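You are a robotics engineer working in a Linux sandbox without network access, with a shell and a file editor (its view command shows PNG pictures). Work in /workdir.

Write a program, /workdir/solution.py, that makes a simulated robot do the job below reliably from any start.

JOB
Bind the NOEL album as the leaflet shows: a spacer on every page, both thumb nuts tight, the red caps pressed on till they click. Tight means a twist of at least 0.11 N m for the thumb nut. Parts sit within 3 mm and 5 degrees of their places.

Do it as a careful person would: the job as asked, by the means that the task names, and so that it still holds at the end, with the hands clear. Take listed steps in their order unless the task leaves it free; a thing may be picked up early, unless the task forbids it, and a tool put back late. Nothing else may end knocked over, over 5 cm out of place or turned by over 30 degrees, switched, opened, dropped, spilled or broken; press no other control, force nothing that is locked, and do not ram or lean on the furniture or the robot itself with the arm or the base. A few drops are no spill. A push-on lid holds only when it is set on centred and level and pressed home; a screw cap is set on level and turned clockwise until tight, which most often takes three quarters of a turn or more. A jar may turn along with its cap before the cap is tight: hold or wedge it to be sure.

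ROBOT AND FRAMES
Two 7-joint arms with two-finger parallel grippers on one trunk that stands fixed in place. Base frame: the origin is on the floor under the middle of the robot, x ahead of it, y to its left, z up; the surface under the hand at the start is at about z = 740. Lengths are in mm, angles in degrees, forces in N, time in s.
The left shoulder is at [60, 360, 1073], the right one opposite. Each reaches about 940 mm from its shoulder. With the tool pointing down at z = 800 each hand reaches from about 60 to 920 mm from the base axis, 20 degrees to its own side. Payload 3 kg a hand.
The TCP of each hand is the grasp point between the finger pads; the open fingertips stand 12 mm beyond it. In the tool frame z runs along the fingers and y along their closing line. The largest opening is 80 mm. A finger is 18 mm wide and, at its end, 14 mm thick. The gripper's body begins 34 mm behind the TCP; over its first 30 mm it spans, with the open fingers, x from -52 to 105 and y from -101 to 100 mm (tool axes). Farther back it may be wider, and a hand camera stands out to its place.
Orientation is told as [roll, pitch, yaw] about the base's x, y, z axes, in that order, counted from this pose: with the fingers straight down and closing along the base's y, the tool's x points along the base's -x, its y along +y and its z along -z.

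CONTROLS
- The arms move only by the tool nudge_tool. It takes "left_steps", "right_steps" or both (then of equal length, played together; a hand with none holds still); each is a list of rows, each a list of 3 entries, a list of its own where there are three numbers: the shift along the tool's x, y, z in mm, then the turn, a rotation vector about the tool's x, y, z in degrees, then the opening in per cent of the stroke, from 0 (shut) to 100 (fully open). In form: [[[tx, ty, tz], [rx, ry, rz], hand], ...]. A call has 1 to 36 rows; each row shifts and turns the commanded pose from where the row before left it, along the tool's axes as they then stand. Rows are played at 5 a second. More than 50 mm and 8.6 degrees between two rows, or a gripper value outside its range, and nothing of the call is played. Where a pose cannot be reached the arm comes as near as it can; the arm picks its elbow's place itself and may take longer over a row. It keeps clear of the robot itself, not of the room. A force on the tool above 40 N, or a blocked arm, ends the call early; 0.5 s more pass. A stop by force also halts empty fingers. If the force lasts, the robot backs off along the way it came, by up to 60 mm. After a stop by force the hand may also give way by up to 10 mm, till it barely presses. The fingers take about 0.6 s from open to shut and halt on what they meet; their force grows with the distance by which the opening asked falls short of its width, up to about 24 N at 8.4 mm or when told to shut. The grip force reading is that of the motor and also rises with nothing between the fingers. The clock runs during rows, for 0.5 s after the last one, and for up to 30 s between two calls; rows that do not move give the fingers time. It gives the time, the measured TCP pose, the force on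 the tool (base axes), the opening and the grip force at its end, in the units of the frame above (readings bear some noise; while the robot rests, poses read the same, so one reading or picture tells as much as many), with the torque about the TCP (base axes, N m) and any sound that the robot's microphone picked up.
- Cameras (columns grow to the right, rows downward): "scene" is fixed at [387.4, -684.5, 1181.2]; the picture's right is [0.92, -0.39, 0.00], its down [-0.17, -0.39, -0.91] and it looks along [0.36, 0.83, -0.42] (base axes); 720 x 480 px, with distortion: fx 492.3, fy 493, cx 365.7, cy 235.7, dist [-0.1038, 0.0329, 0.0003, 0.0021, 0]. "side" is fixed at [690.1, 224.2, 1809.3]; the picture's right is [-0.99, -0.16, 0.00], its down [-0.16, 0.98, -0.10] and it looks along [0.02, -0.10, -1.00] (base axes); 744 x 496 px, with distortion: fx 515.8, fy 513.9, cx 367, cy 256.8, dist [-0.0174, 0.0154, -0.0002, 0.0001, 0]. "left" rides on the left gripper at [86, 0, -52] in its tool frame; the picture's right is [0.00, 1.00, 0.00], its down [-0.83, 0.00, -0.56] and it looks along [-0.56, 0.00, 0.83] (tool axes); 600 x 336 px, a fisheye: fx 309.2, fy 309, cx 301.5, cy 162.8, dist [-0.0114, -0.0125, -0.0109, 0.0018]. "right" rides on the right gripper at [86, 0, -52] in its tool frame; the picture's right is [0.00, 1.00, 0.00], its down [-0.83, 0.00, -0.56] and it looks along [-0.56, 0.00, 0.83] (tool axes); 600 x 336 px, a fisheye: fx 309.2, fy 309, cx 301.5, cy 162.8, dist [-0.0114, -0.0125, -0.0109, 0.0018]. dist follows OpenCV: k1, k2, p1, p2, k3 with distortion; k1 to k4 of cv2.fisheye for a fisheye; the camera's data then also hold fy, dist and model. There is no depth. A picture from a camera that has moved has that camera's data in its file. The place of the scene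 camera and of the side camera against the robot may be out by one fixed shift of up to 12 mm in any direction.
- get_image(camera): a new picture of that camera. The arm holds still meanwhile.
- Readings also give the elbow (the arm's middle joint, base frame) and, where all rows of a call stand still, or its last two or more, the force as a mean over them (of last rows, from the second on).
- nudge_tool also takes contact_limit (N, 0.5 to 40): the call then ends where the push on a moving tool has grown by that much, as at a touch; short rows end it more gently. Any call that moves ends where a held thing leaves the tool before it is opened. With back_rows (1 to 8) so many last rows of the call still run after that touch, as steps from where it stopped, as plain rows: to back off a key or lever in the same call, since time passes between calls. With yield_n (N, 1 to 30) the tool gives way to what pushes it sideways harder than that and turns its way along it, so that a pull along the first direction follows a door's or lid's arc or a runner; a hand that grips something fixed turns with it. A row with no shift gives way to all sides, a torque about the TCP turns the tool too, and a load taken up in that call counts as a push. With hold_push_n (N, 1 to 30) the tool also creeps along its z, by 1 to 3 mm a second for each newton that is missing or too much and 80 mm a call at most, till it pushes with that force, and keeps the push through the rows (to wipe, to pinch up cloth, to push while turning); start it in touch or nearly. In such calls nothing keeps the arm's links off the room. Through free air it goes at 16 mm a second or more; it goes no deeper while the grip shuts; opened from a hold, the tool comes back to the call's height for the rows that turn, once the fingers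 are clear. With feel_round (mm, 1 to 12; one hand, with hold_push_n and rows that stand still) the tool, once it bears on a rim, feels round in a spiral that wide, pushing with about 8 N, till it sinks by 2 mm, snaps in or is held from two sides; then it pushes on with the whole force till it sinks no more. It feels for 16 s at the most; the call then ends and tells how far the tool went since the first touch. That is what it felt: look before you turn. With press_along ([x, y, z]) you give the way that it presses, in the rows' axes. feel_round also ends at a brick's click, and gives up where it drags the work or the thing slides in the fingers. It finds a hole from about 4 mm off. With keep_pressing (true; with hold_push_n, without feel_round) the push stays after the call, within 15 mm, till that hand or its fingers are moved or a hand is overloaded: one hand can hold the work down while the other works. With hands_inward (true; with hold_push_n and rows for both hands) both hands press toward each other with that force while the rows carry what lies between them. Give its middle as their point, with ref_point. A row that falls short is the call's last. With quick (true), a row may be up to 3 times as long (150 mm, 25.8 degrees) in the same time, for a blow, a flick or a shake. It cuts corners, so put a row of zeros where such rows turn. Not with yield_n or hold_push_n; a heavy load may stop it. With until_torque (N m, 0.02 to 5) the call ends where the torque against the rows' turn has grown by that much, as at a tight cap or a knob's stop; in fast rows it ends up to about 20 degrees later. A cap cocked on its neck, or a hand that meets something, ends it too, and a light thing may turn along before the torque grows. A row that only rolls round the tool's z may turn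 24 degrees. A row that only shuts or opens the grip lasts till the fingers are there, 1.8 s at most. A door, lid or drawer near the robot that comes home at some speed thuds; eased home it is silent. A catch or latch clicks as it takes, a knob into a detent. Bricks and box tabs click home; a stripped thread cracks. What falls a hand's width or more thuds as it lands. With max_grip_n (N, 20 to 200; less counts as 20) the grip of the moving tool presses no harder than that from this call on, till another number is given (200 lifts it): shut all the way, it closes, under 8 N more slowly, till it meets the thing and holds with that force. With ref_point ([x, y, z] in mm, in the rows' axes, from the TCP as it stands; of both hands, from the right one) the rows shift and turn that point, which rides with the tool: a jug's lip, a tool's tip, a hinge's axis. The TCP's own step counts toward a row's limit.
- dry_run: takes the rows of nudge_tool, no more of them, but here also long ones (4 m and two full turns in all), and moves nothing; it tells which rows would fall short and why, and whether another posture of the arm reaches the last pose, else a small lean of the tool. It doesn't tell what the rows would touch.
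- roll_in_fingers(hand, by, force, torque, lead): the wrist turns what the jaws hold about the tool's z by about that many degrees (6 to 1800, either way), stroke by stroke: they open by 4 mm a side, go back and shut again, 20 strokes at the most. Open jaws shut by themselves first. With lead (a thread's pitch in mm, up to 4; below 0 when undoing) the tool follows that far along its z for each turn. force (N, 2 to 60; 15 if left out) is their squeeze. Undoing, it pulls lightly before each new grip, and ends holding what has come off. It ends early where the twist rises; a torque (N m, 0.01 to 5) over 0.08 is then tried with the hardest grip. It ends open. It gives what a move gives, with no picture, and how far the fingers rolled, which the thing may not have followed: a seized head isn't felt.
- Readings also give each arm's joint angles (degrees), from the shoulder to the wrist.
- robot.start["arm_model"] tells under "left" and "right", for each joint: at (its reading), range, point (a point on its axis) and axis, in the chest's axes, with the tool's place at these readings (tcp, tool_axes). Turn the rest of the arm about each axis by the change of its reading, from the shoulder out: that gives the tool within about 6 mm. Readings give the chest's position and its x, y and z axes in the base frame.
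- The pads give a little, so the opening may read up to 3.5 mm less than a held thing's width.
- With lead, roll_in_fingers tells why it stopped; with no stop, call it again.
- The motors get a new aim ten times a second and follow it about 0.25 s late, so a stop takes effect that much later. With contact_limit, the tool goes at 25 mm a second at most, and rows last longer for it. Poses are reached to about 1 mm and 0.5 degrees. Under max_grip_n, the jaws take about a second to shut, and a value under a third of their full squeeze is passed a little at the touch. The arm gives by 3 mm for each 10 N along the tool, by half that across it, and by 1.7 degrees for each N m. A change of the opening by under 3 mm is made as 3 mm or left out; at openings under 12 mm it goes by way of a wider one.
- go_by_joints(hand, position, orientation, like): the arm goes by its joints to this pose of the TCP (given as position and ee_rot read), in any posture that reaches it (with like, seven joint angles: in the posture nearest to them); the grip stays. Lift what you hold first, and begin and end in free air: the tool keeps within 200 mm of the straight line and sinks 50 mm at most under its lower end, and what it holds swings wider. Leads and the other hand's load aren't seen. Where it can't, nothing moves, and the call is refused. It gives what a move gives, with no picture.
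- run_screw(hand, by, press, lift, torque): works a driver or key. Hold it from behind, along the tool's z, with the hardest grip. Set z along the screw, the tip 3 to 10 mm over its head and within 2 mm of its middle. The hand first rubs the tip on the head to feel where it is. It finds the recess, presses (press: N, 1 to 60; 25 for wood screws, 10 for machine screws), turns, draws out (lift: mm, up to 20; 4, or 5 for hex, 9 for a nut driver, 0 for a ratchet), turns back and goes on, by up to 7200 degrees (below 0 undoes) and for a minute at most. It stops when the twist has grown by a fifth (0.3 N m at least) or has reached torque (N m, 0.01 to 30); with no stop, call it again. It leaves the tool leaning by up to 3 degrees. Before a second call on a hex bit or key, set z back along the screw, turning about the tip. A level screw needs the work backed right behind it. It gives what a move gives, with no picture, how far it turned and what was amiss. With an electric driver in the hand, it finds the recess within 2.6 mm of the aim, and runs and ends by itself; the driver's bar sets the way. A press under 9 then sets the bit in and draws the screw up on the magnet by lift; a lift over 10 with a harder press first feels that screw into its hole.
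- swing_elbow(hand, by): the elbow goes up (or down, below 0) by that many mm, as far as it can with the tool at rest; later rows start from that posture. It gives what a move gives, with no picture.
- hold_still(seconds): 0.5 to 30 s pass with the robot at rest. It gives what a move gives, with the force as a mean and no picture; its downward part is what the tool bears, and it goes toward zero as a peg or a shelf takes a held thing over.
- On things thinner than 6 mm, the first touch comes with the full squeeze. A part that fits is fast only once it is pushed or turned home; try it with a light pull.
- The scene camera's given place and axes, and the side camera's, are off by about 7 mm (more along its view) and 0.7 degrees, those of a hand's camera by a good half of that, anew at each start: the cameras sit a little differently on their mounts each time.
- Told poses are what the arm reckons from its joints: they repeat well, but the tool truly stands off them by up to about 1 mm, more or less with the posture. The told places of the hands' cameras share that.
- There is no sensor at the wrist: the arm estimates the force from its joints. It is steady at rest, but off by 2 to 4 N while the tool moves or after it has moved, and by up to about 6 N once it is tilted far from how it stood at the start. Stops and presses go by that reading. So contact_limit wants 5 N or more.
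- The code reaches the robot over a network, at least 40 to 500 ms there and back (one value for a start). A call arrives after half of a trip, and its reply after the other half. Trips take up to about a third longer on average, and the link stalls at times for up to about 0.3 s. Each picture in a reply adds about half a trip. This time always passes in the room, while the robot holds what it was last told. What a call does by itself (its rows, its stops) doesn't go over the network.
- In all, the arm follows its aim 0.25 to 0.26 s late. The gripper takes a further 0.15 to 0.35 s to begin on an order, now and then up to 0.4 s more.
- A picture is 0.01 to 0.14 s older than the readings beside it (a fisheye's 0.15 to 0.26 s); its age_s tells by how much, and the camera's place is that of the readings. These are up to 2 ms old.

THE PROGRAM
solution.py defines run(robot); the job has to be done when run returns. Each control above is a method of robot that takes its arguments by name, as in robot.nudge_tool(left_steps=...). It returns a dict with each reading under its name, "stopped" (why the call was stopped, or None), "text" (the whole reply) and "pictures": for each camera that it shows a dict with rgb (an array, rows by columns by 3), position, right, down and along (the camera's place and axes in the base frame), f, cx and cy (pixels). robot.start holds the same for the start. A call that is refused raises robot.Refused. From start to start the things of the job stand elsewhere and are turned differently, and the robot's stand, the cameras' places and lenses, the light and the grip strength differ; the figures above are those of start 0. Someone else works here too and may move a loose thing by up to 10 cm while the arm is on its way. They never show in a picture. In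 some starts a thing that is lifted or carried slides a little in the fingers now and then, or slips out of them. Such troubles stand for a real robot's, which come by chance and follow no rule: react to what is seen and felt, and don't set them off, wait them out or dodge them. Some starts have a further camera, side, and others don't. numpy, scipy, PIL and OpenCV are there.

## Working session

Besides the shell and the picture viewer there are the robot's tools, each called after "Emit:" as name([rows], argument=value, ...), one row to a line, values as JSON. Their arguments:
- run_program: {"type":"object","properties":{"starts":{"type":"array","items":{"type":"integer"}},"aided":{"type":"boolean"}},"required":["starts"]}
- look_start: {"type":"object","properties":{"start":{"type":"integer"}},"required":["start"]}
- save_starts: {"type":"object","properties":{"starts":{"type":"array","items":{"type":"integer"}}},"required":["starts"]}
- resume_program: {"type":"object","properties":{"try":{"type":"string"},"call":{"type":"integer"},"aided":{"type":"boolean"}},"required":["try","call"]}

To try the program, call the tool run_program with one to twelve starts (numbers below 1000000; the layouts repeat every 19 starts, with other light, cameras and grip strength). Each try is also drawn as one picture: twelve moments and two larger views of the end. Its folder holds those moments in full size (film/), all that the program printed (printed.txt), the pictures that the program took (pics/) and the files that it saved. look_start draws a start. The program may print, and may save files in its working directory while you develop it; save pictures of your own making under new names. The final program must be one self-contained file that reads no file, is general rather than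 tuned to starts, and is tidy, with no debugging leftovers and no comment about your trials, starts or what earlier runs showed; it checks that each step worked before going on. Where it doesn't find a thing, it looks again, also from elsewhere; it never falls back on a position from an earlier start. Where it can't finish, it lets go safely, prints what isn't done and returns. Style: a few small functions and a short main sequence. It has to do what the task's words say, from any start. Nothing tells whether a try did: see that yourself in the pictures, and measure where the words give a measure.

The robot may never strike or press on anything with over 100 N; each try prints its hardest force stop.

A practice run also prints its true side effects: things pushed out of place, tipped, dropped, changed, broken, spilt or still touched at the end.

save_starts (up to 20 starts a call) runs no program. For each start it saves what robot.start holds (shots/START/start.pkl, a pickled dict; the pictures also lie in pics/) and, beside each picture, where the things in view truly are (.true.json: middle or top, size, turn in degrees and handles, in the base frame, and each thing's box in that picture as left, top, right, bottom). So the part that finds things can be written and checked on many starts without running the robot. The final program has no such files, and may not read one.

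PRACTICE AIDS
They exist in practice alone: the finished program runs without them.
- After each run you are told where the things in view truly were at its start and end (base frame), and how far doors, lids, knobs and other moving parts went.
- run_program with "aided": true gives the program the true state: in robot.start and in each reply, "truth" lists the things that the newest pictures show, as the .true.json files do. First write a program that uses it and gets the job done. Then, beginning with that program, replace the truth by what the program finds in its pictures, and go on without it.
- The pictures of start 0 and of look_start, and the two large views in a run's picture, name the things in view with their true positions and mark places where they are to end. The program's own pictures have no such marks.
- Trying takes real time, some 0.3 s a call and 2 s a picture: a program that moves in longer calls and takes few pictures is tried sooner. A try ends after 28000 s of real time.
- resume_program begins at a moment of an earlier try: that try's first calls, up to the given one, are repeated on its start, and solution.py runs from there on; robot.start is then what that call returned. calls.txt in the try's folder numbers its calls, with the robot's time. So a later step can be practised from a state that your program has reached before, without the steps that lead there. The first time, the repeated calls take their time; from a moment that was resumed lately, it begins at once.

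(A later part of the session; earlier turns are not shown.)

```bash
cd /workdir && cat src/b_vision.py src/d_bench.py
```

```text
# ------------------------------------------------------------------ seeing

class View:
    """A picture of a hand camera, with the poses of that camera and of its tool."""

    def __init__(self, picture, camera, tool, width):
        self.lens = picture
        self.rgb = picture["rgb"].astype(np.float32)
        self.camera, self.tool, self.gradients = camera, tool, {}
        rows, columns = self.rgb.shape[:2]
        self.clear = np.zeros((rows, columns), np.uint8)
        cv2.circle(self.clear, (columns // 2, rows // 2), int(1.02 * picture["f"]), 1, -1)
        self.clear[:2] = self.clear[-2:] = self.clear[:, :2] = self.clear[:, -2:] = 0
        for side in (-1, 1):
            for xs, ys, zs in (((-10, 10), (-0.5, 15.5), (-9, 13)), ((-13, 13), (7, 29), (-45, -8))):
                self.hide(tool, xs, side * np.add(ys, width / 2), zs)

    def hide(self, pose, xs, ys, zs):
        """Leave out what a box covers."""
        points = list(itertools.product(np.linspace(*xs, 8), np.linspace(*ys, 4), zs))
        cv2.fillConvexPoly(self.clear, cv2.convexHull(self.project(carry(pose, points)).astype(np.int32)), 0)

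    def bend(self, angle):
        return angle * (1 + sum(k * angle ** (2 * i + 2) for i, k in enumerate(self.lens["dist"])))

    def project(self, points, camera=None):
        q = carry(inv(self.camera if camera is None else camera), points)
        r = np.hypot(q[..., 0], q[..., 1]) + 1e-9
        scale = self.bend(np.minimum(np.arctan2(r, q[..., 2]), 1.3)) / r
        return np.stack([self.lens["f"] * scale * q[..., 0] + self.lens["cx"],
                         self.lens["fy"] * scale * q[..., 1] + self.lens["cy"]], -1)

    def onto(self, pixels, height):
        """The points at a height that these pixels show."""
        xy = (np.asarray(pixels, float) - [self.lens["cx"], self.lens["cy"]]) / [self.lens["f"], self.lens["fy"]]
        bent = angle = norm(xy, axis=-1, keepdims=True) + 1e-9
        for _ in range(6):
            angle = angle * bent / self.bend(angle)
        rays = np.concatenate([xy / bent * np.sin(angle), np.cos(angle)], -1) @ self.camera[:3, :3].T
        return self.camera[:3, 3] + rays * (height - self.camera[2, 3]) / rays[..., 2:]

    def sample(self, image, pixels, how=cv2.INTER_LINEAR):
        pixels = pixels.astype(np.float32)
        return cv2.remap(image, pixels[..., 0], pixels[..., 1], how)

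    def sees(self, pixels):
        return self.sample(self.clear, np.atleast_3d(pixels.T).T, cv2.INTER_NEAREST).reshape(pixels.shape[:-1]) > 0

    def plan(self, pose, half, res):
        """The picture laid onto the xy plane of pose: image, where it is valid, and its points."""
        x, y = np.meshgrid(*[np.arange(-int(h / res), int(h / res) + 1) * res for h in half], indexing="ij")
        points = carry(pose, np.stack([x, y, 0 * x], -1))
        pixels = self.project(points)
        spread = res * self.lens["f"] / abs(self.camera[2, 3] - pose[2, 3])
        rgb = cv2.GaussianBlur(self.rgb, (0, 0), 0.35 * spread) if spread > 1.5 else self.rgb
        return self.sample(rgb, pixels), self.sees(pixels), points

    def eye(self, pose):
        return carry(inv(pose), self.camera[:3, 3])

    def contrast(self, blur):
        """Colour gradients along columns and rows, relative to the brightness nearby."""
        if blur not in self.gradients:
            smooth = cv2.GaussianBlur(self.rgb, (0, 0), blur)
            level = cv2.GaussianBlur(self.rgb.mean(2), (0, 0), 5)[..., None] + 25
            self.gradients[blur] = [np.gradient(smooth, axis=axis) / level for axis in (1, 0)]
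        return self.gradients[blur]


def edge_pixels(view, edges, pose):
    """Where edge points lie in the picture, and their normals there."""
    pixels = view.project(carry(pose, edges[:, :3]))
    along = view.project(carry(pose, edges[:, :3] + 0.1 * edges[:, 3:])) - pixels
    along /= norm(along, axis=1, keepdims=True) + 1e-9
    return pixels, along[:, ::-1] * [1, -1]


def edge_strength(view, contrast, pixels, normals):
    """The colour step across the normals, less a part of the step along them."""
    gu, gv = (view.sample(g, pixels) for g in contrast)
    nu, nv = normals[..., :1], normals[..., 1:]
    return np.maximum(norm(gu * nu + gv * nv, axis=-1) - 0.7 * norm(gu * nv - gv * nu, axis=-1), 0)


def search(view, model, pose, reach, count=5):
    """Of the poses within reach (six bounds, in the part's axes), those most backed by edges."""
    edges = model(view.eye(pose))
    pixels, normals = edge_pixels(view, edges, pose)
    near = view.sees(pixels)
    if near.sum() < 12:
        return [pose]
    keep = np.flatnonzero(near)[::1 + near.sum() // 260]
    points, normals, contrast = edges[keep, :3], normals[keep], view.contrast(1.5)
    grain = 3.0 * norm(view.eye(pose)) / view.lens["f"]
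    strides = [grain] * 3 + [np.degrees(grain / np.percentile(norm(points, axis=1), 70))] * 3
    axes = [np.linspace(-r, r, 2 * int(np.ceil(r / s)) + 1) for r, s in zip(reach, strides)]
    shifts, scores = np.array(list(itertools.product(*axes[:3]))), []
    for turn in itertools.product(*axes[3:]):
        pixels = view.project(carry(pose, carry(spin(*turn), points) + shifts[:, None]))
        strength = edge_strength(view, contrast, pixels, normals) * view.sees(pixels)
        scores.append((strength / (strength + 0.03)).mean(1))
    scores = np.array(scores).T.reshape([len(axis) for axis in axes])
    tops = np.argwhere(scores == ndimage.maximum_filter(scores, 3))
    tops = tops[np.argsort(-scores[tuple(tops.T)])[:count]]
    return [pose @ step([axis[i] for axis, i in zip(axes, top)]) for top in tops]


def refine(views, model, pose, doubt):
    """Pull a pose onto the edges nearby. Gives it with the share of the edges that agree."""
    start, offsets = pose, np.arange(-7, 7.1, 0.25)
    contrasts = [view.contrast(0.9) for view in views]
    prior = np.diag(1 / np.square(doubt))
    for blur in (2.5, 1.8, 1.2, 0.8, 0.6):
        slopes, peaks = [], []
        for view, contrast in zip(views, contrasts):
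            edges = model(view.eye(pose))
            edges = edges[view.sees(view.project(carry(pose, edges[:, :3])))]
            if len(edges) < 12:
                return start, 0.0
            pixels, normals = edge_pixels(view, edges, pose)
            moved = [view.project(carry(pose @ step(d), edges[:, :3])) - pixels for d in 0.01 * np.eye(6)]
            slopes.append(np.stack([(m * normals).sum(1) for m in moved], 1) / 0.01)
            s = edge_strength(view, contrast, pixels[:, None] + offsets[:, None] * normals[:, None], normals[:, None])
            s = ndimage.gaussian_filter1d(s, 1.5, axis=1)
            peaks.append((s == ndimage.maximum_filter1d(s, 7, axis=1)) * s ** 2 / (s ** 2 + 0.025 ** 2))
        slopes, peaks, change = np.vstack(slopes), np.vstack(peaks), np.zeros(6)
        for _ in range(8):
            pull = peaks * np.exp(-0.5 * ((offsets - (slopes @ change)[:, None]) / blur) ** 2)
            total = pull.sum(1)
            weight, target = total / (total + 0.25), pull @ offsets / (total + 1e-9)
            change = np.linalg.solve(slopes.T @ (weight[:, None] * slopes) / 4 + prior,
                                     slopes.T @ (weight * target) / 4 - prior @ six_of(inv(start) @ pose))
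        pose = pose @ step(change)
    agree = peaks * np.exp(-0.5 * (offsets - (slopes @ change)[:, None]) ** 2)
    return pose, float(agree.max(1).mean())


def fit(view, model, pose, reach, doubt):
    return max((refine([view], model, guess, doubt) for guess in search(view, model, pose, reach)),
               key=lambda result: result[1])


def blueness(image):
    return np.log((image[..., 2] + 8) / (image[..., 0] + 8))


def crossings(view, pose):
    """Points near pose where two lines of the board's grid cross; pose gives their direction."""
    res = 0.5
    image, valid, points = view.plan(pose, (110, 110), res)
    grey = np.log(image.sum(2) + 10)
    across = -ndimage.gaussian_filter(grey, (1.6, 8), order=(2, 0))
    along = -ndimage.gaussian_filter(grey, (8, 1.6), order=(0, 2))
    bare = ndimage.minimum_filter(valid & (blueness(cv2.blur(image, (5, 5))) > 0.04), 25, mode="constant")
    both = np.minimum(across, along)
    found = []
    for i, j in np.argwhere((both == ndimage.maximum_filter(both, 31)) & (both > 0.003) & bare):
        peak = [(a - c) / (2 * (a - 2 * b + c) - 1e-9) for a, b, c in (across[i - 1:i + 2, j], along[i, j - 1:j + 2])]
        if max(np.abs(peak)) < 1.5:
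            found.append(points[i, j] + pose[:3, :2] @ peak * res)
    return np.array(found).reshape(-1, 3)


def match(view, part, centre, yaws, count):
    """Rough poses of a flat part near centre, best first, with their likeness to its sketch."""
    res = 2.0 if part.photo or not part.holes else 1.5
    template = cv2.GaussianBlur(sketch(part, res, 7 if part.holes else 14), (0, 0), 0.7)
    image, valid, points = view.plan(frame(centre), (290, 290), res)
    image[~valid] = np.median(image[valid], 0) if valid.any() else 0
    size, middle = image.shape[0], (np.array(template.shape[:2]) - 1) / 2
    found = []
    for yaw in yaws:
        turn = cv2.getRotationMatrix2D(((size - 1) / 2,) * 2, -yaw, 1)
        turned = cv2.warpAffine(image, turn, (size, size), borderMode=cv2.BORDER_REPLICATE)
        for flip in (0, 180):
            likeness = cv2.matchTemplate(turned, template[::-1, ::-1].copy() if flip else template, cv2.TM_CCOEFF_NORMED)
            for _ in range(count + 1):
                _, best, _, (j, i) = cv2.minMaxLoc(likeness)
                cv2.circle(likeness, (j, i), int(20 / res), -1, -1)
                x, y = (np.array([i, j]) + middle - (size - 1) / 2) * res
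                found.append((best, frame(centre, yaw) @ shift(x, y) @ spin(z=flip)))
    kept = []
    for likeness, pose in sorted(found, key=lambda f: -f[0]):
        if all(norm(pose[:2, 3] - other[:2, 3]) > 22 for _, other in kept):
            kept.append((likeness, pose))
        if len(kept) == count:
            break
    return [(likeness, pose @ shift(-part.middle)) for likeness, pose in kept]


def tints(view, part, pose, rim=0.0):
    """The fine changes of colour on a flat part's face and a rim round it, at 0.5 mm a cell."""
    half = np.ptp(part.ends) / 2 - 2 + rim, part.half - 2 + rim
    image, valid, _ = view.plan(pose @ shift(part.middle), half, 0.5)
    valid = ndimage.binary_erosion(valid, iterations=3, border_value=1)[..., None].astype(np.float32)
    tint = np.diff(np.log(image + 10), axis=2) * valid
    fine, broad = (ndimage.gaussian_filter(tint, (s, s, 0)) / (ndimage.gaussian_filter(valid, (s, s, 0)) + 1e-6) for s in (1.2, 6))
    return np.tanh((fine - broad) / 0.06) * valid


def trace(view, part, pose, reach, depth=0.0):
    """The pose within reach at which a flat part's pattern best matches the picture, and how well."""
    middle = shift(part.middle)
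    stages = [(reach, [spin(z=turn) for turn in np.arange(-reach, reach + 1, 2) / 2]),
              (2 + depth, [shift(z=z) for z in np.arange(-depth, depth + 0.1, 0.25)]),
              (2, [spin(z=turn) for turn in np.linspace(-0.6, 0.6, 5)])]
    for rim, changes in stages:
        poses = [pose @ middle @ change @ inv(middle) for change in changes]
        scores = np.array([cv2.matchTemplate(tints(view, part, p, rim), part.pattern, cv2.TM_CCOEFF_NORMED) for p in poses])
        best = scores.max((1, 2)).argmax()
        peak = np.maximum(scores[best] - 0.9 * scores.max(), 0) + 1e-12
        pose = poses[best] @ shift(*np.array(ndimage.center_of_mass(peak)) / 2 - rim)
    return pose, scores.max()


def blobs(image, regions):
    """Small things that stand out from plain regions of a plan at 1 mm a cell: strength, cell, is red."""
    colours = np.log(image + 15)
    strange = np.zeros(image.shape[:2])
    for region in filter(np.any, regions):
        nearest = ndimage.distance_transform_edt(~region, return_distances=False, return_indices=True)
        plain = cv2.medianBlur(((colours[tuple(nearest)] - 2.5) * 80).astype(np.uint8), 45) / 80 + 2.506
        odd = cv2.GaussianBlur(colours, (0, 0), 1) - plain
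        strange[region] = np.minimum(np.abs(odd.mean(2)) + 3 * odd.std(2), 0.3)[region]
    strength = cv2.GaussianBlur(strange, (0, 0), 4.5) - cv2.GaussianBlur(strange, (0, 0), 11)
    red = cv2.GaussianBlur(colours[..., 0] - colours[..., 1], (0, 0), 2.5) > 0.4
    tops = (strength == ndimage.maximum_filter(strength, 17)) & (strength > 0.015)
    return zip(strength[tops], map(tuple, np.argwhere(tops)), red[tops])


# ------------------------------------------------------------------ the bench

def box_corners(pose, box, margin):
    x0, x1, y0, y1, top = box
    return carry(pose, [(x0 - margin, y0 - margin, top), (x1 + margin, y0 - margin, top),
                        (x1 + margin, y1 + margin, top), (x0 - margin, y1 + margin, top)])


def covers_of(part, margin):
    """Level polygons that cover a part from above."""
    if isinstance(part, Flat):
        return [box_corners(part.pose, box, margin) for box in part.boxes()]
    radius = part.radius if part.upright else np.hypot(part.radius, part.height / 2)
    top = part.centre[2] + (part.height / 2 if part.upright else part.radius)
    return [ring(part.centre, radius + margin, top, 16)[:, :3]]


def relief(polygons):
    """A function that tells the height of the highest polygon, or of the table, at any points."""
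    heights, corner = np.full((900, 2000), TABLE_TOP, np.float32), np.array([300, -1000])
    for polygon in sorted(polygons, key=lambda p: p[:, 2].max()):
        cells = np.round(16 * (polygon[:, :2] - corner))[:, ::-1].astype(np.int32)
        cv2.fillConvexPoly(heights, cells, polygon[:, 2].max(), shift=4)

    def height(points):
        cells = np.clip(np.round(points[..., :2] - corner).astype(int), 0, np.subtract(heights.shape, 1))
        return heights[cells[..., 0], cells[..., 1]]
    return height


def zone(parts, margin):
    """A function that tells which points lie on or beside any of the parts."""
    height = relief([polygon for part in parts for polygon in covers_of(part, margin)])
    return lambda points: height(points) > TABLE_TOP


class Bench:
    """What is known about the things on the table."""

    def __init__(self, pose):
        self.board = Flat("board", (-420, 420), 150, 6, BLUE, corner=0.1, holes=(), pose=pose)
        self.back, self.pages, self.spacers, self.cover, self.label = make_kit()
        self.flats = [self.back, *self.pages, self.cover, *self.spacers, self.label]
        self.nuts = [Knob("thumb nut", 8.5, 12) for _ in range(2)]
        self.caps = [Knob("cap", 7, 9) for _ in range(2)]
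        self.knobs = self.nuts + self.caps
        self.rests, self.row, self.bound, self.barren = [], [], [self.back], []

    def known(self, without=()):
        return [part for part in self.flats + self.knobs + self.rests if part.pose is not None and part not in without]

    def ground(self, without=(), margin=1.5):
        parts = [self.board, *self.known(without)]
        return relief([polygon for part in parts for polygon in covers_of(part, margin)])

    def inside(self, points):
        """How far points lie within the board's edge."""
        return (np.divide(BOARD_SIZE, 2) - np.abs(carry(inv(self.board.pose), points)[..., :2])).min(-1)

    def floor(self, point):
        """The point of the board or the table under a point."""
        return np.r_[point[:2], BOARD_TOP if self.inside(point) > 0 else TABLE_TOP]

    def note_rests(self):
        """The board has pegs, and rests that stay behind when the flat parts are taken."""
        self.rests = [Flat("peg", (-2, 2), 2, 4, BLUE, pose=self.board.pose @ shift(x, y, 4)) for x, y in PEGS]
        for part in self.flats[1:]:
            if part.pose is not None and part.pose[2, 3] > BOARD_TOP + REST:
                x, y = (6, 13) if part in self.spacers else (0.35 * np.ptp(part.ends), part.half - 8)
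                pose = frame((*part.centre[:2], BOARD_TOP + REST), yaw_of(part.pose))
                self.rests.append(Flat("rest", (-x, x), y, REST, BLUE, pose=pose))
                self.row += self.rests[-1:] * (part in self.spacers)

    def find_flats(self, views, wanted, yaws=range(0, 180, 5)):
        """Give the wanted flat parts their poses from pictures taken from above."""
        found = []
        for part in {part.name: part for part in wanted}.values():
            count = 2 + sum(part.name == other.name for other in self.flats)
            height = BOARD_TOP + part.thick + REST * (part is not self.back)
            for view in views:
                centre = view.onto([view.lens["cx"], view.lens["cy"]], height)
                for likeness, rough in match(view, part, centre, yaws, count):
                    if likeness > 0.35 and self.near(carry(rough, [part.middle, 0, 0])):
                        pose, agreed = fit(view, edges_of(part), rough, (4, 4, 0, 0, 0, 3), (4, 4, 3, 0.3, 0.3, 3))
                        range_ = norm(view.eye(pose @ shift(part.middle))[:2])
                        found.append((likeness + agreed - range_ / 1500, part.name, pose))
        for score, name, pose in sorted(found, key=lambda f: -f[0]):
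            part = next((part for part in wanted if part.name == name and part.pose is None), None)
            if part and score > 0.85 and not self.overlaps(part, pose):
                part.pose = levelled(pose)

    def near(self, point):
        """Whether a point lies on the board or on the table beside it, short of the leaflet."""
        x, y, _ = carry(inv(self.board.pose), point)
        return abs(x) < self.board.ends[1] + 110 and -self.board.half - 45 < y < self.board.half + 12

    def overlaps(self, part, pose):
        line_points = carry(pose, [(x, 0, 0) for x in np.linspace(part.ends[0] + 6, part.ends[1] - 6, 12)])
        return zone(self.known(self.knobs + self.rests), 0)(line_points).mean() > 0.3

    def knob_spots(self, views, without=()):
        """Where unknown nuts and caps may be, likeliest first, as (point, is red)."""
        found, taken = [], zone(self.known(without), 3)
        for view in views:
            centre = view.onto([view.lens["cx"], view.lens["cy"]], BOARD_TOP)
            image, valid, points = view.plan(frame(centre), (260, 300), 1.0)
            free = valid & ~taken(points) & ~taken(view.onto(view.project(points), BOARD_TOP + REST + 3))
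            inside = self.inside(points)
            for strength, cell, red in blobs(image, [free & (inside > 3), free & (inside < -3)]):
                point = view.onto(view.project(points[cell]), self.floor(points[cell])[2] + 8)
                if self.near(point):
                    doubt = norm(point[:2] - centre[:2]) / 300 + max(0, -inside[cell] - 32) / 15
                    found.append((strength / (1 + doubt), self.floor(point), red))
        spots = []
        for strength, point, red in sorted(found, key=lambda f: -f[0]):
            if strength > 0.025 and all(norm(point[:2] - other[:2]) > 14 for other, _ in spots):
                spots.append((point, red))
        return spots

    def find_knobs(self, views, wanted):
        """Give the wanted nuts and caps rough poses from pictures taken from above."""
        for point, red in self.knob_spots(views):
            knob = next((knob for knob in wanted if knob.pose is None and (knob in self.caps) == red), None)
            if knob and all(norm(point[:2] - other[:2]) > 8 for other in self.barren):
                knob.pose = frame(point)

    def move_album(self, motion):
        for part in self.bound:
            part.pose = motion @ part.pose

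    def busy(self, without):
        """A function that tells which points the fingers or a flat part may yet need."""
        loose = [part for part in self.flats if part.pose is not None and part not in self.bound + without]
        beside, lane = zone(loose + [self.back], 34), zone(self.row, 56 if set(loose) & set(self.pages) else 0)
        return lambda points: beside(points) | lane(points)

    def free_spots(self, part):
        """Points of the board with room for the fingers all round, those in easy reach of both hands first."""
        points = carry(self.board.pose, [(x, y, 0) for x in range(-390, 391, 15) for y in range(-120, 121, 15)])
        points = points[~zone(self.known([part]), 26)(points) & ~self.busy([part])(points)]
        return sorted(points, key=lambda point: point[0] + 0.7 * abs(point[1]))
```

```bash
cd /workdir && cat src/e_plan.py src/f_job.py
```

```text
# ------------------------------------------------------------------ choosing grips and places

SPARE = 12.0  # the fingers open this much wider than a part before they take it


def gap(ground, tool, part):
    """How far a hand that is about to grip the part stands above the things under it."""
    points = carry(tool, underside(part.width, part.width + SPARE))
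    return (points[:, 2] - ground(points)).min()


@functools.cache
def flat_grips(part, final):
    """Tool poses in a flat part's frame, handiest first. A final grip keeps the holes in view."""
    long = part.ends[1] > 50
    if final:
        best, spots = (46, range(22, 53, 6)) if long else (0, [0])
    else:
        best, spots = part.middle, range(part.ends[0] + 12, part.ends[1] - 11, 6)
    grips = []
    for x, flip, roll, pitch, lap in itertools.product(spots, (0,) if final else (0, 180), (0, 1.5, -1.5, 3, -3, 4.5, -4.5),
                                                       (0, 5, -5), (2.5, 1, -0.8)):
        sink = part.thick + lap + part.half * abs(np.sin(np.radians(roll)))
        cost = abs(x - best) / 15 + abs(roll) + abs(pitch) / 4 + (2.5 - lap) ** 2 / 2 + flip / 1000
        grips.append((cost, shift(x, 0, -sink) @ spin(roll, pitch) @ spin(z=flip) @ shift(z=FINGER) @ DOWN))
    return [grip for _, grip in sorted(grips, key=lambda g: g[0])]


@functools.cache
def knob_grips(knob, tilt, final):
    """Tool poses in the frame of a nut or cap that stands at a tilt, handiest first."""
    grips, middle = [], shift(z=knob.height / 2)
    if tilt:
        for lean, flip, depth in itertools.product((38, 32, 25), (0, 180), (2.5, 1)):
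            pose = middle @ spin(y=lean - tilt) @ spin(z=flip) @ shift(z=FINGER - depth) @ DOWN
            grips.append((-lean / 10 - depth, pose))
    else:
        pitches, asides = ((0, -4, -8, 4, 8), [0]) if final else ((0, 5, -5, 12, -12, 20), (0, 4, -4, 6, -6))
        for yaw, pitch, aside, tips in itertools.product(range(0, 360, 15), pitches, asides, (2.5, 3.5, 5.5, 7)):
            if tips <= knob.height - 5:
                pose = spin(z=yaw) @ shift(z=tips) @ spin(y=pitch) @ shift(aside, 0, FINGER) @ DOWN
                grips.append((abs(pitch) / 5 + abs(aside) + (tips - 2.5) ** 2 / 2, pose))
    return [grip for _, grip in sorted(grips, key=lambda g: g[0])]


def grips_for(part, pose, final):
    if isinstance(part, Flat):
        return flat_grips(part, final)
    tilt = 90 * round(tilt_of(pose) / 90)
    return [] if tilt and final else knob_grips(part, tilt, final)


def serves(hand, ground, part, tool, leeway=0.0):
    return hand.can(tool, leeway) and gap(ground, tool, part) >= 0.6 - leeway


def final_grip(hand, ground, part, pose, seats):
    """The handiest grip with which a hand can take a part from a pose to at least a third of its seats."""
    for grip in grips_for(part, pose, True):
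        if serves(hand, ground, part, pose @ grip) and np.mean([hand.can(seat @ grip) for seat in seats]) > 0.3:
            return grip
    return None


def flat_stands(bench, part):
    """Poses in which a flat part lies firmly on the row of spacers and their rests, or else on the board."""
    ground = bench.ground([part], 0)
    taken = zone(bench.known([part] + bench.row + [spacer for spacer in bench.spacers if spacer not in bench.bound]), 5)
    local = np.array(list(itertools.product(np.arange(*part.ends, 2.0), np.arange(-part.half, part.half + 1, 2.0), [0])))
    level = frame((0, 0, 0), yaw_of(bench.back.pose))
    spots = [rest.centre + level[:3, 0] * along for along in sorted(range(-30, 30, 5), key=abs) for rest in bench.row]
    for spot in spots + bench.free_spots(part):
        pose = shift(*spot[:2]) @ level @ shift(-part.middle)
        points = carry(pose, local)
        heights = ground(points)
        bearing = local[heights > heights.max() - 1.5] - [part.middle, 0, 0]
        margin = [min(20, np.ptp(part.ends) / 15), 6] if part.photo is None else [20, 6]
        if (bearing[:, :2].min(0) <= np.negative(margin)).all() and (bearing[:, :2].max(0) >= margin).all() and not taken(points).any():
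            pose = shift(z=heights.max() + part.thick) @ pose
            yield pose, [pose]


def knob_stands(bench, knob):
    """Free places for a nut or cap: how it will stand there, and the poses in which it may be let go.

    One that lies or stands on its head is let go leaning, so that it tips over by a quarter turn in all."""
    tilt = 90 * round(tilt_of(knob.pose) / 90)
    yaws = yaw_of(knob.pose @ spin(y=-tilt)) + np.array(sorted(range(-180, 180, 15), key=abs))
    for spot in bench.free_spots(knob):
        yield knob.posed(spot, yaws[0], max(0, tilt - 90)), [knob.posed(spot, yaw, max(0, tilt - 62)) for yaw in yaws]


def relay_plan(bench, hands, binder, part, seats):
    """A hand, its grip, the pose to let go in and the pose that the part then takes.

    From there the binding hand can take the part to one of its seats; with no seats, any free place will do."""
    ground, holders = bench.ground([part]), []
    for hand in hands:
        grips = (grip for grip in grips_for(part, part.pose, False) if serves(hand, ground, part, part.pose @ grip))
        holders += [(hand, grip) for grip in itertools.islice(grips, 40)]
    stands = (flat_stands if isinstance(part, Flat) else knob_stands)(bench, part)
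    for stand, releases in itertools.islice(stands, 250 if holders else 0):
        reaching = [(hand, grip) for hand, grip in holders if hand.slack(stand @ DOWN) > -30]
        if reaching and (not seats or final_grip(binder, ground, part, stand, seats) is not None):
            for (hand, grip), release in itertools.product(reaching, releases):
                if serves(hand, ground, part, release @ grip):
                    return hand, grip, release, stand
    return None


# ------------------------------------------------------------------ the job

class Job:
    def __init__(self, robot):
        self.robot = robot
        self.hands = [Hand(robot, "left"), Hand(robot, "right")]
        self.hand = self.binder = self.bench = self.load = self.held = None
        self.level = 0.0

    def use(self, hand):
        """Let one hand work, with the other out of its way."""
        for other in self.hands:
            if other is not hand:
                other.park()
        self.hand, hand.parked = hand, False
        return hand

    def go(self, goal):
        """Travel to a tool pose, just high enough to clear everything on the way."""
        hand, points = self.hand, underside(0, 80)
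        if isinstance(self.load, Flat):
            points = np.vstack([points, carry(self.held, outline(self.load.ends, self.load.half, 0.1, -self.load.thick)[:, :3])])
        ground, need = self.bench.ground([self.load], 9), BOARD_TOP + 24 + FINGER
        for pose in hand.path(hand.pose, goal, 12):
            there = carry(pose, points)
            need = max(need, pose[2, 3] + (ground(there) - there[:, 2]).max() + 10)
        hand.travel(goal, need)

    # ---- finding things

    def overview(self, hand, along, across=-20):
        """A picture of the board from above."""
        spot = carry(self.bench.board.pose, [along, across, 255])
        self.use(hand).travel(frame(spot, 180) @ spin(y=25) @ DOWN, 900)
        return hand.look()

    def survey(self):
        """Calibrate both cameras and find all parts."""
        pictures = self.robot.start["pictures"]
        bench = self.bench = Bench(find_board([hand.view(pictures[hand.name]) for hand in self.hands]))
        views = []
        for hand in self.hands[::-1]:
            yaw = calibrate(self.use(hand), bench.board.pose @ shift(-150 * hand.side, -35))
            bench.board.pose = frame(bench.board.pose[:3, 3], yaw)
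            views += [self.overview(hand, -along * hand.side) for along in (340, 110)]
        doubt = (9, 9, 0.2, 0.05, 0.05, 0.3)
        rough, _ = fit(views[1], edges_of(bench.board), bench.board.pose, (21, 21, 0, 0, 0, 0), doubt)
        pose, _ = refine(views, edges_of(bench.board), rough, doubt)
        bench.board.pose = frame((*pose[:2, 3], BOARD_TOP), yaw_of(pose))
        bench.find_flats(views, bench.flats, [yaw % 180])
        bench.note_rests()
        bench.find_knobs(views, bench.knobs)
        for part in bench.flats:
            self.locate(part)
        self.find_posts()

    def locate(self, part, near=None):
        """Search for a part whose place is not known: first near a point, then all over."""
        bench = self.bench
        rounds = [[(along, across) for along in alongs] for alongs, across in
                  (((300, 80, -80, -300), -20), ((380, 200, 20, -160, -340), -70), ((340, 130, -130, -340), 30))]
        if near is not None:
            along = np.clip(carry(inv(bench.board.pose), near)[0], -360, 360)
            rounds.insert(0, [(along - 35, -20), (along + 35, -20)])
        for spots in rounds:
            if part.pose is not None:
                return
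            views = []
            for along, across in spots:
                side = np.sign(carry(bench.board.pose, [along, 0, 0])[1] + 120 * self.hand.side)
                views.append(self.overview(self.hands[int(side < 0)], along, across))
            (bench.find_flats if isinstance(part, Flat) else bench.find_knobs)(views, [part])
        if part.pose is None:
            raise Trouble(f"the {part.name} was not found")

    def find_posts(self):
        """Measure the back cover from close by; the hand that reaches its posts best will bind."""
        back = self.bench.back
        ends = [back.pose, back.pose @ shift(2 * back.middle) @ spin(z=180)]
        for end in sorted(ends, key=lambda pose: -pose[:3, 0] @ self.bench.board.pose[:3, 0]):
            goal = end @ shift(50, 0, 65) @ DOWN
            self.binder = self.use(max(self.hands, key=lambda hand: hand.slack(goal)))
            self.binder.travel(self.binder.leaning(goal), 840)
            view = self.binder.look()
            pose, agreed = fit(view, edges_of(back), end, (6, 6, 0, 0, 0, 1.5), (5, 5, 2, 0.3, 0.3, 2))
            if min(agreed, refine([view], lambda eye: post_edges(eye, 2), pose, [0.3] * 6)[1]) > 0.4:
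                back.pose = levelled(pose)
                return
        raise Trouble("the posts were not found")

    def inspect(self, part, grip):
        """Look at a loose part from just above a grip. Tells whether it lies about as was thought."""
        hand, before = self.hand, part.pose
        hand.opening = part.width + SPARE if isinstance(part, Flat) else 45
        lying = isinstance(part, Knob) and abs(part.pose[2, 2]) < 0.5
        self.go(end_on(hand, part) if lying else hand.leaning(shift(z=30) @ part.pose @ grip))
        view = hand.look()
        part.pose = (measure_flat if isinstance(part, Flat) else measure_knob)(view, part, self.bench)
        if part.pose is None:
            self.bench.barren.append(before[:3, 3])
            self.locate(part, before[:3, 3])
            return False
        if part is self.bench.cover:
            part.pattern = tints(view, part, part.pose)
        change = six_of(inv(before) @ part.pose)
        return norm(change[:3]) < 7 and norm(change[3:]) < 8 and serves(hand, self.bench.ground([part]), part, part.pose @ grip, 1)

    # ---- moving things

    def pick(self, part, grip):
        hand, goal = self.hand, part.pose @ grip
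        hand.opening = part.width + SPARE
        hand.move(shift(z=15) @ goal, pace=15, rest=1)
        if gap(self.bench.ground([part]), goal, part) < 1.2 and part.pose[2, 3] < BOARD_TOP + 5 and isinstance(part, Flat):
            hand.feel(shift(z=-3) @ goal, 5, pace=2)
            hand.lift(0.5)
        elif hand.feel(goal):
            raise Trouble(f"the fingers met something beside the {part.name}")
        else:
            hand.settle([0, 0, 0], goal[:3, 3], 0.7)
        hand.grip(0)
        self.load, self.held = part, inv(hand.pose) @ part.pose
        if isinstance(part, Knob):
            self.check_load(hand.look())
        hand.lift(22)
        if isinstance(part, Flat):
            self.check_load(hand.look())

    def check_load(self, view):
        """Measure how the part sits in the fingers."""
        hand, part = self.hand, self.load
        if not -4 < hand.width - part.width < 2:
            raise Trouble(f"the {part.name} is not in the fingers")
        if isinstance(part, Flat):
            pose, agreed = measure_held_flat(view, part, self.held)
        else:
            pose, agreed = fit(view, edges_of(part), hand.pose @ self.held, (2, 2, 0, 0, 0, 0), (2, 2, 0.02, 0.1, 0.1, 0.1))
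        if agreed < 0.4:
            raise Trouble(f"the {part.name} sits badly in the fingers")
        self.held = inv(hand.pose) @ pose

    def release(self, rise=30):
        part = self.load
        self.hand.grip(part.width + SPARE - 2)
        self.load = None
        self.hand.lift(rise)

    def put(self, pose):
        """Set the load down in a pose."""
        hand, part = self.hand, self.load
        self.go(hand.leaning(shift(z=14) @ pose @ inv(self.held)))
        self.check_load(hand.look())
        goal = hand.leaning(pose @ inv(self.held))
        hand.feel(shift(z=0.4) @ goal, 6)
        part.pose = pose
        self.release()

    def relay(self, part, seats):
        """Bring a part to a better place, if there is a way to. It stays if it is not where it was thought."""
        hands = sorted(self.hands, key=lambda hand: -hand.slack(shift(*part.centre) @ DOWN))
        plan = relay_plan(self.bench, hands, self.binder, part, seats)
        if plan:
            hand, grip, release, stand = plan
            self.use(hand)
            if self.inspect(part, grip):
                self.pick(part, grip)
                self.put(release)
                part.pose = stand
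        return plan is not None

    def make_room(self, part):
        """Move the nut or cap that is most in the way of a part, or else the part itself."""
        bench = self.bench
        busy = bench.busy([])
        knobs = [knob for knob in bench.known(bench.flats + bench.rests + bench.bound)
                 if busy(knob.centre) or norm(knob.centre - part.centre) < 45]
        if not any(self.relay(knob, []) for knob in sorted(knobs, key=lambda knob: norm(knob.centre - part.centre))):
            raise Trouble(f"there is no way to take the {part.name}")

    def fetch(self, part, seats):
        """Get a part into the binding hand, held so that it can go to one of its seats."""
        for _ in range(12):
            self.locate(part)
            if isinstance(part, Flat) and part.middle == 0 and part.pose[:3, 0] @ seats[0][:3, 0] < 0:
                part.pose = part.pose @ spin(z=180)
            grip = final_grip(self.binder, self.bench.ground([part]), part, part.pose, seats)
            if grip is not None:
                self.use(self.binder)
                if self.inspect(part, grip):
                    return self.pick(part, grip)
            elif not self.relay(part, seats):
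                self.make_room(part)
        raise Trouble(f"the {part.name} could not be fetched")

    # ---- binding

    def aim(self, pose, lowest):
        """The tool pose that holds the load in a pose, leant enough to go on down to the lowest one."""
        tool = self.hand.leaning(lowest @ inv(self.held), lowest[:3, 3])
        return self.hand.leaning(shift(*pose[:3, 3] - lowest[:3, 3]) @ tool, pose[:3, 3])

    def sight(self, base, model):
        """Measure the load and a part of the album in one picture."""
        view, bench = self.hand.look(), self.bench
        self.check_load(view)
        for part in [self.load] + [part for part in bench.bound if isinstance(part, Knob)]:
            view.hide(self.hand.pose @ self.held if part is self.load else part.pose, *part.extent)
        if base is bench.cover:
            pose, agreed = trace(view, base, base.pose, 8)
        else:
            pose, agreed = fit(view, model, base.pose, (5, 5, 0, 0, 0, 0), (4, 4, 0.7, 0.05, 0.05, 0.4))
        if agreed < 0.35:
            raise Trouble("the album is not where it was")
        bench.move_album(levelled(pose) @ inv(base.pose))
        return view

    def thread(self, part, base, model, seat, tips, sight):
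        """Lower a flat part over two pins of the base. The seat and the pins' tips are in the base's frame."""
        hand, bench = self.hand, self.bench
        over = shift(z=tips + part.thick - seat[2, 3]) @ seat
        for _ in range(4):
            self.go(self.aim(base.pose @ over @ shift(*sight), base.pose @ seat))
            self.sight(base, model)
            album = base.pose
            goal = self.aim(album @ over @ shift(z=2.5), album @ seat)
            hand.move(goal, pace=12, rest=2)
            hand.settle(self.held[:3, 3], (goal @ self.held)[:3, 3])
            hand.feel(shift(z=-6.5) @ hand.pose, 6, pace=2)
            self.check_load(hand.look())
            if (inv(album @ over) @ hand.pose @ self.held)[2, 3] < -2.2:
                break
            hand.lift(10)
        else:
            raise Trouble(f"the {part.name} did not go onto its pins")
        goal = self.aim(album @ seat, album @ seat)
        goal = shift(z=max(0.6, 1.0 - gap(bench.ground([part], 0.5), goal, part))) @ goal
        if goal[2, 3] < hand.pose[2, 3] - 1:
            hand.feel(goal, 10, pace=5, rest=0)
        part.pose = album @ seat
        self.release(35)
        pose, agreed = fit(hand.look(), edges_of(part), part.pose, (0, 0, 3, 0, 0, 0), (1, 1, 2, 0.5, 0.5, 0.5))
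        miss = six_of(inv(part.pose) @ pose)
        if agreed < 0.4 or norm(miss[:2]) > 2.5 or miss[2] > 2:
            raise Trouble(f"the {part.name} does not lie in its seat")
        bench.bound.append(part)

    def stack(self, part):
        """Put a page, a spacer or the front cover on the posts."""
        seat, level = shift(z=self.level + part.thick), self.level
        self.fetch(part, [self.bench.back.pose @ seat])
        self.thread(part, self.bench.back, lambda eye: post_edges(eye, level + 1), seat, POST, (24, 0, 6))
        self.level += part.thick

    def label(self):
        """Put the label on the front cover's brads."""
        label, cover = self.bench.label, self.bench.cover
        seat = shift(np.mean(BRADS), 0, label.thick)
        self.fetch(label, [cover.pose @ seat])
        self.thread(label, cover, edges_of(cover), seat, BRAD, (30, 0, 25))

    def hover(self, knob, spot, tip):
        """Bring a nut or cap over the pin at a spot of the front cover. Gives its seat."""
        hand, cover = self.binder, self.bench.cover
        self.fetch(knob, [cover.pose @ frame(spot, yaw) for yaw in range(0, 360, 15)])
        ground = self.bench.ground([knob])
        seats = [frame(spot, yaw) for yaw in range(0, 360, 5)]

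        def ease(seat):
            tool = cover.pose @ seat @ inv(self.held)
            return min(hand.slack(tool), 9) - abs(hand.twist(tool)) / 100 - 50 * (abs(hand.twist(tool)) > 150) + 5 * min(gap(ground, tool, knob), 0)

        seat = max(seats, key=ease)
        over = shift(z=tip - spot[2]) @ seat
        away = -(cover.pose @ seat @ inv(self.held))[:3, 0] * [1, 1, 0]
        self.go(self.aim(shift(*22 * away) @ cover.pose @ over @ shift(z=12), cover.pose @ seat))
        self.sight(cover, edges_of(cover))
        goal = self.aim(cover.pose @ over @ shift(z=2.5), cover.pose @ seat)
        hand.move(goal, pace=12, rest=2)
        hand.settle(self.held[:3, 3], (goal @ self.held)[:3, 3])
        return cover.pose @ seat


def measure_flat(view, part, bench):
    """The pose of a loose flat part in a close picture, or None if it is not about where it was."""
    model = edges_of(part)
    pose, agreed = fit(view, model, part.pose, (6, 6, 0, 0, 0, 3), (5, 5, 2, 0.5, 0.5, 3))
    if agreed < 0.62:
        tilted = [fit(view, model, part.pose @ step(lift), (6, 6, 0, 0, 0, 3), (5, 5, 4, 5, 3, 3)) for lift in
                  [(0, 0, z, roll, 0, 0) for z in (-6, 0, 6) for roll in (-7, 0, 7)]]
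        pose, agreed = max(tilted + [(pose, agreed)], key=lambda result: result[1])
    return pose if agreed > 0.5 else None


def end_on(hand, knob):
    """A tool pose from which the camera looks at one end of a lying nut or cap, if it can at the mouth."""
    toward = yaw_of(knob.pose @ spin(y=-90))
    poses = [frame(knob.centre + [0, 0, 38], toward + turn) @ DOWN for turn in (0, 25, -25, 180)]
    return hand.leaning(next(pose for pose in poses if abs(hand.twist(pose)) <= 156))


def hole_doubt(view, knob, pose):
    """How far the end that faces the camera disagrees with the pose: only the mouth has a dark hole."""
    eye = view.eye(pose)
    image, _, _ = view.plan(pose @ shift(z=knob.height * (eye[2] > 0)), (5, 5), 0.25)
    radius = norm(np.indices(image.shape[:2]) - 20, axis=0) / 4
    grey = image.sum(2)
    dark = np.clip((0.9 - np.percentile(grey[radius < 2.5], 20) / np.median(grey[radius > 3.8])) / 0.35, 0, 1)
    return abs(dark - (eye[2] < 0)) * min(1.0, 2 * abs(eye[2]) / norm(eye))


def measure_knob(view, knob, bench):
    """The pose of a nut or cap in a close picture, or None if it is not about where it was."""
    model, centre, results = edges_of(knob), knob.centre, []
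    spots = [point for point, red in bench.knob_spots([view], [knob]) if red == (knob in bench.caps)]
    floors = {bench.floor(centre + offset)[2] for offset in ring((0, 0), 14, 0, 8)[:, :3]}
    yaw = yaw_of(knob.pose @ spin(y=-90 * round(tilt_of(knob.pose) / 90)))
    for tilt, turns in ((0, [0]), (180, [0]), (90, range(0, 360, 20))):
        reach, doubt = ((0, 12, 12, 0, 0, 0), (0.7, 8, 8, 10, 0.1, 0.1)) if tilt == 90 else ((12, 12, 0, 0, 0, 0), (8, 8, 0.7, 0.1, 0.1, 0.1))
        for floor, turn in itertools.product(floors, turns):
            pose, agreed = fit(view, model, knob.posed((*centre[:2], floor), yaw + turn, tilt), reach, doubt)
            middle = carry(pose, [0, 0, knob.height / 2])
            if bench.inside(middle) > -2 if floor == BOARD_TOP else bench.inside(middle) < -3.5:
                unseen = all(norm(middle[:2] - spot[:2]) > 14 for spot in spots)
                results.append((agreed - 0.3 * hole_doubt(view, knob, pose) - unseen * (0.3 if tilt else 0.15), pose))
        if any(score > 0.6 for score, _ in results):
            break
    score, pose = max(results, key=lambda result: result[0], default=(0, None))
    return pose if score > 0.4 else None


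def measure_held_flat(view, part, held):
    """The pose of a flat part in the fingers, where it may have swivelled."""
    pivot = shift(inv(held)[0, 3])
    model = lambda eye: edges_of(part)(carry(pivot, eye)) - np.r_[pivot[:3, 3], 0, 0, 0]
    pose, agreed = fit(view, model, view.tool @ held @ pivot, (3, 1.5, 1.5, 0, 6, 0), (3, 1, 1.5, 1, 4, 1))
    return pose @ inv(pivot), agreed


def run(robot):
    job = Job(robot)
    job.survey()
    bench = job.bench
    for page, spacer in zip(bench.pages, sorted(bench.spacers, key=lambda s: -s.centre[1])):
        job.stack(page)
        job.stack(spacer)
    job.stack(bench.cover)
    for nut, y in zip(bench.nuts, (-PITCH, PITCH)):
        job.screw(nut, (0, y, 0))
    job.label()
    for cap, x in zip(bench.caps, BRADS):
        job.press(cap, (x, 0, bench.label.thick))
```

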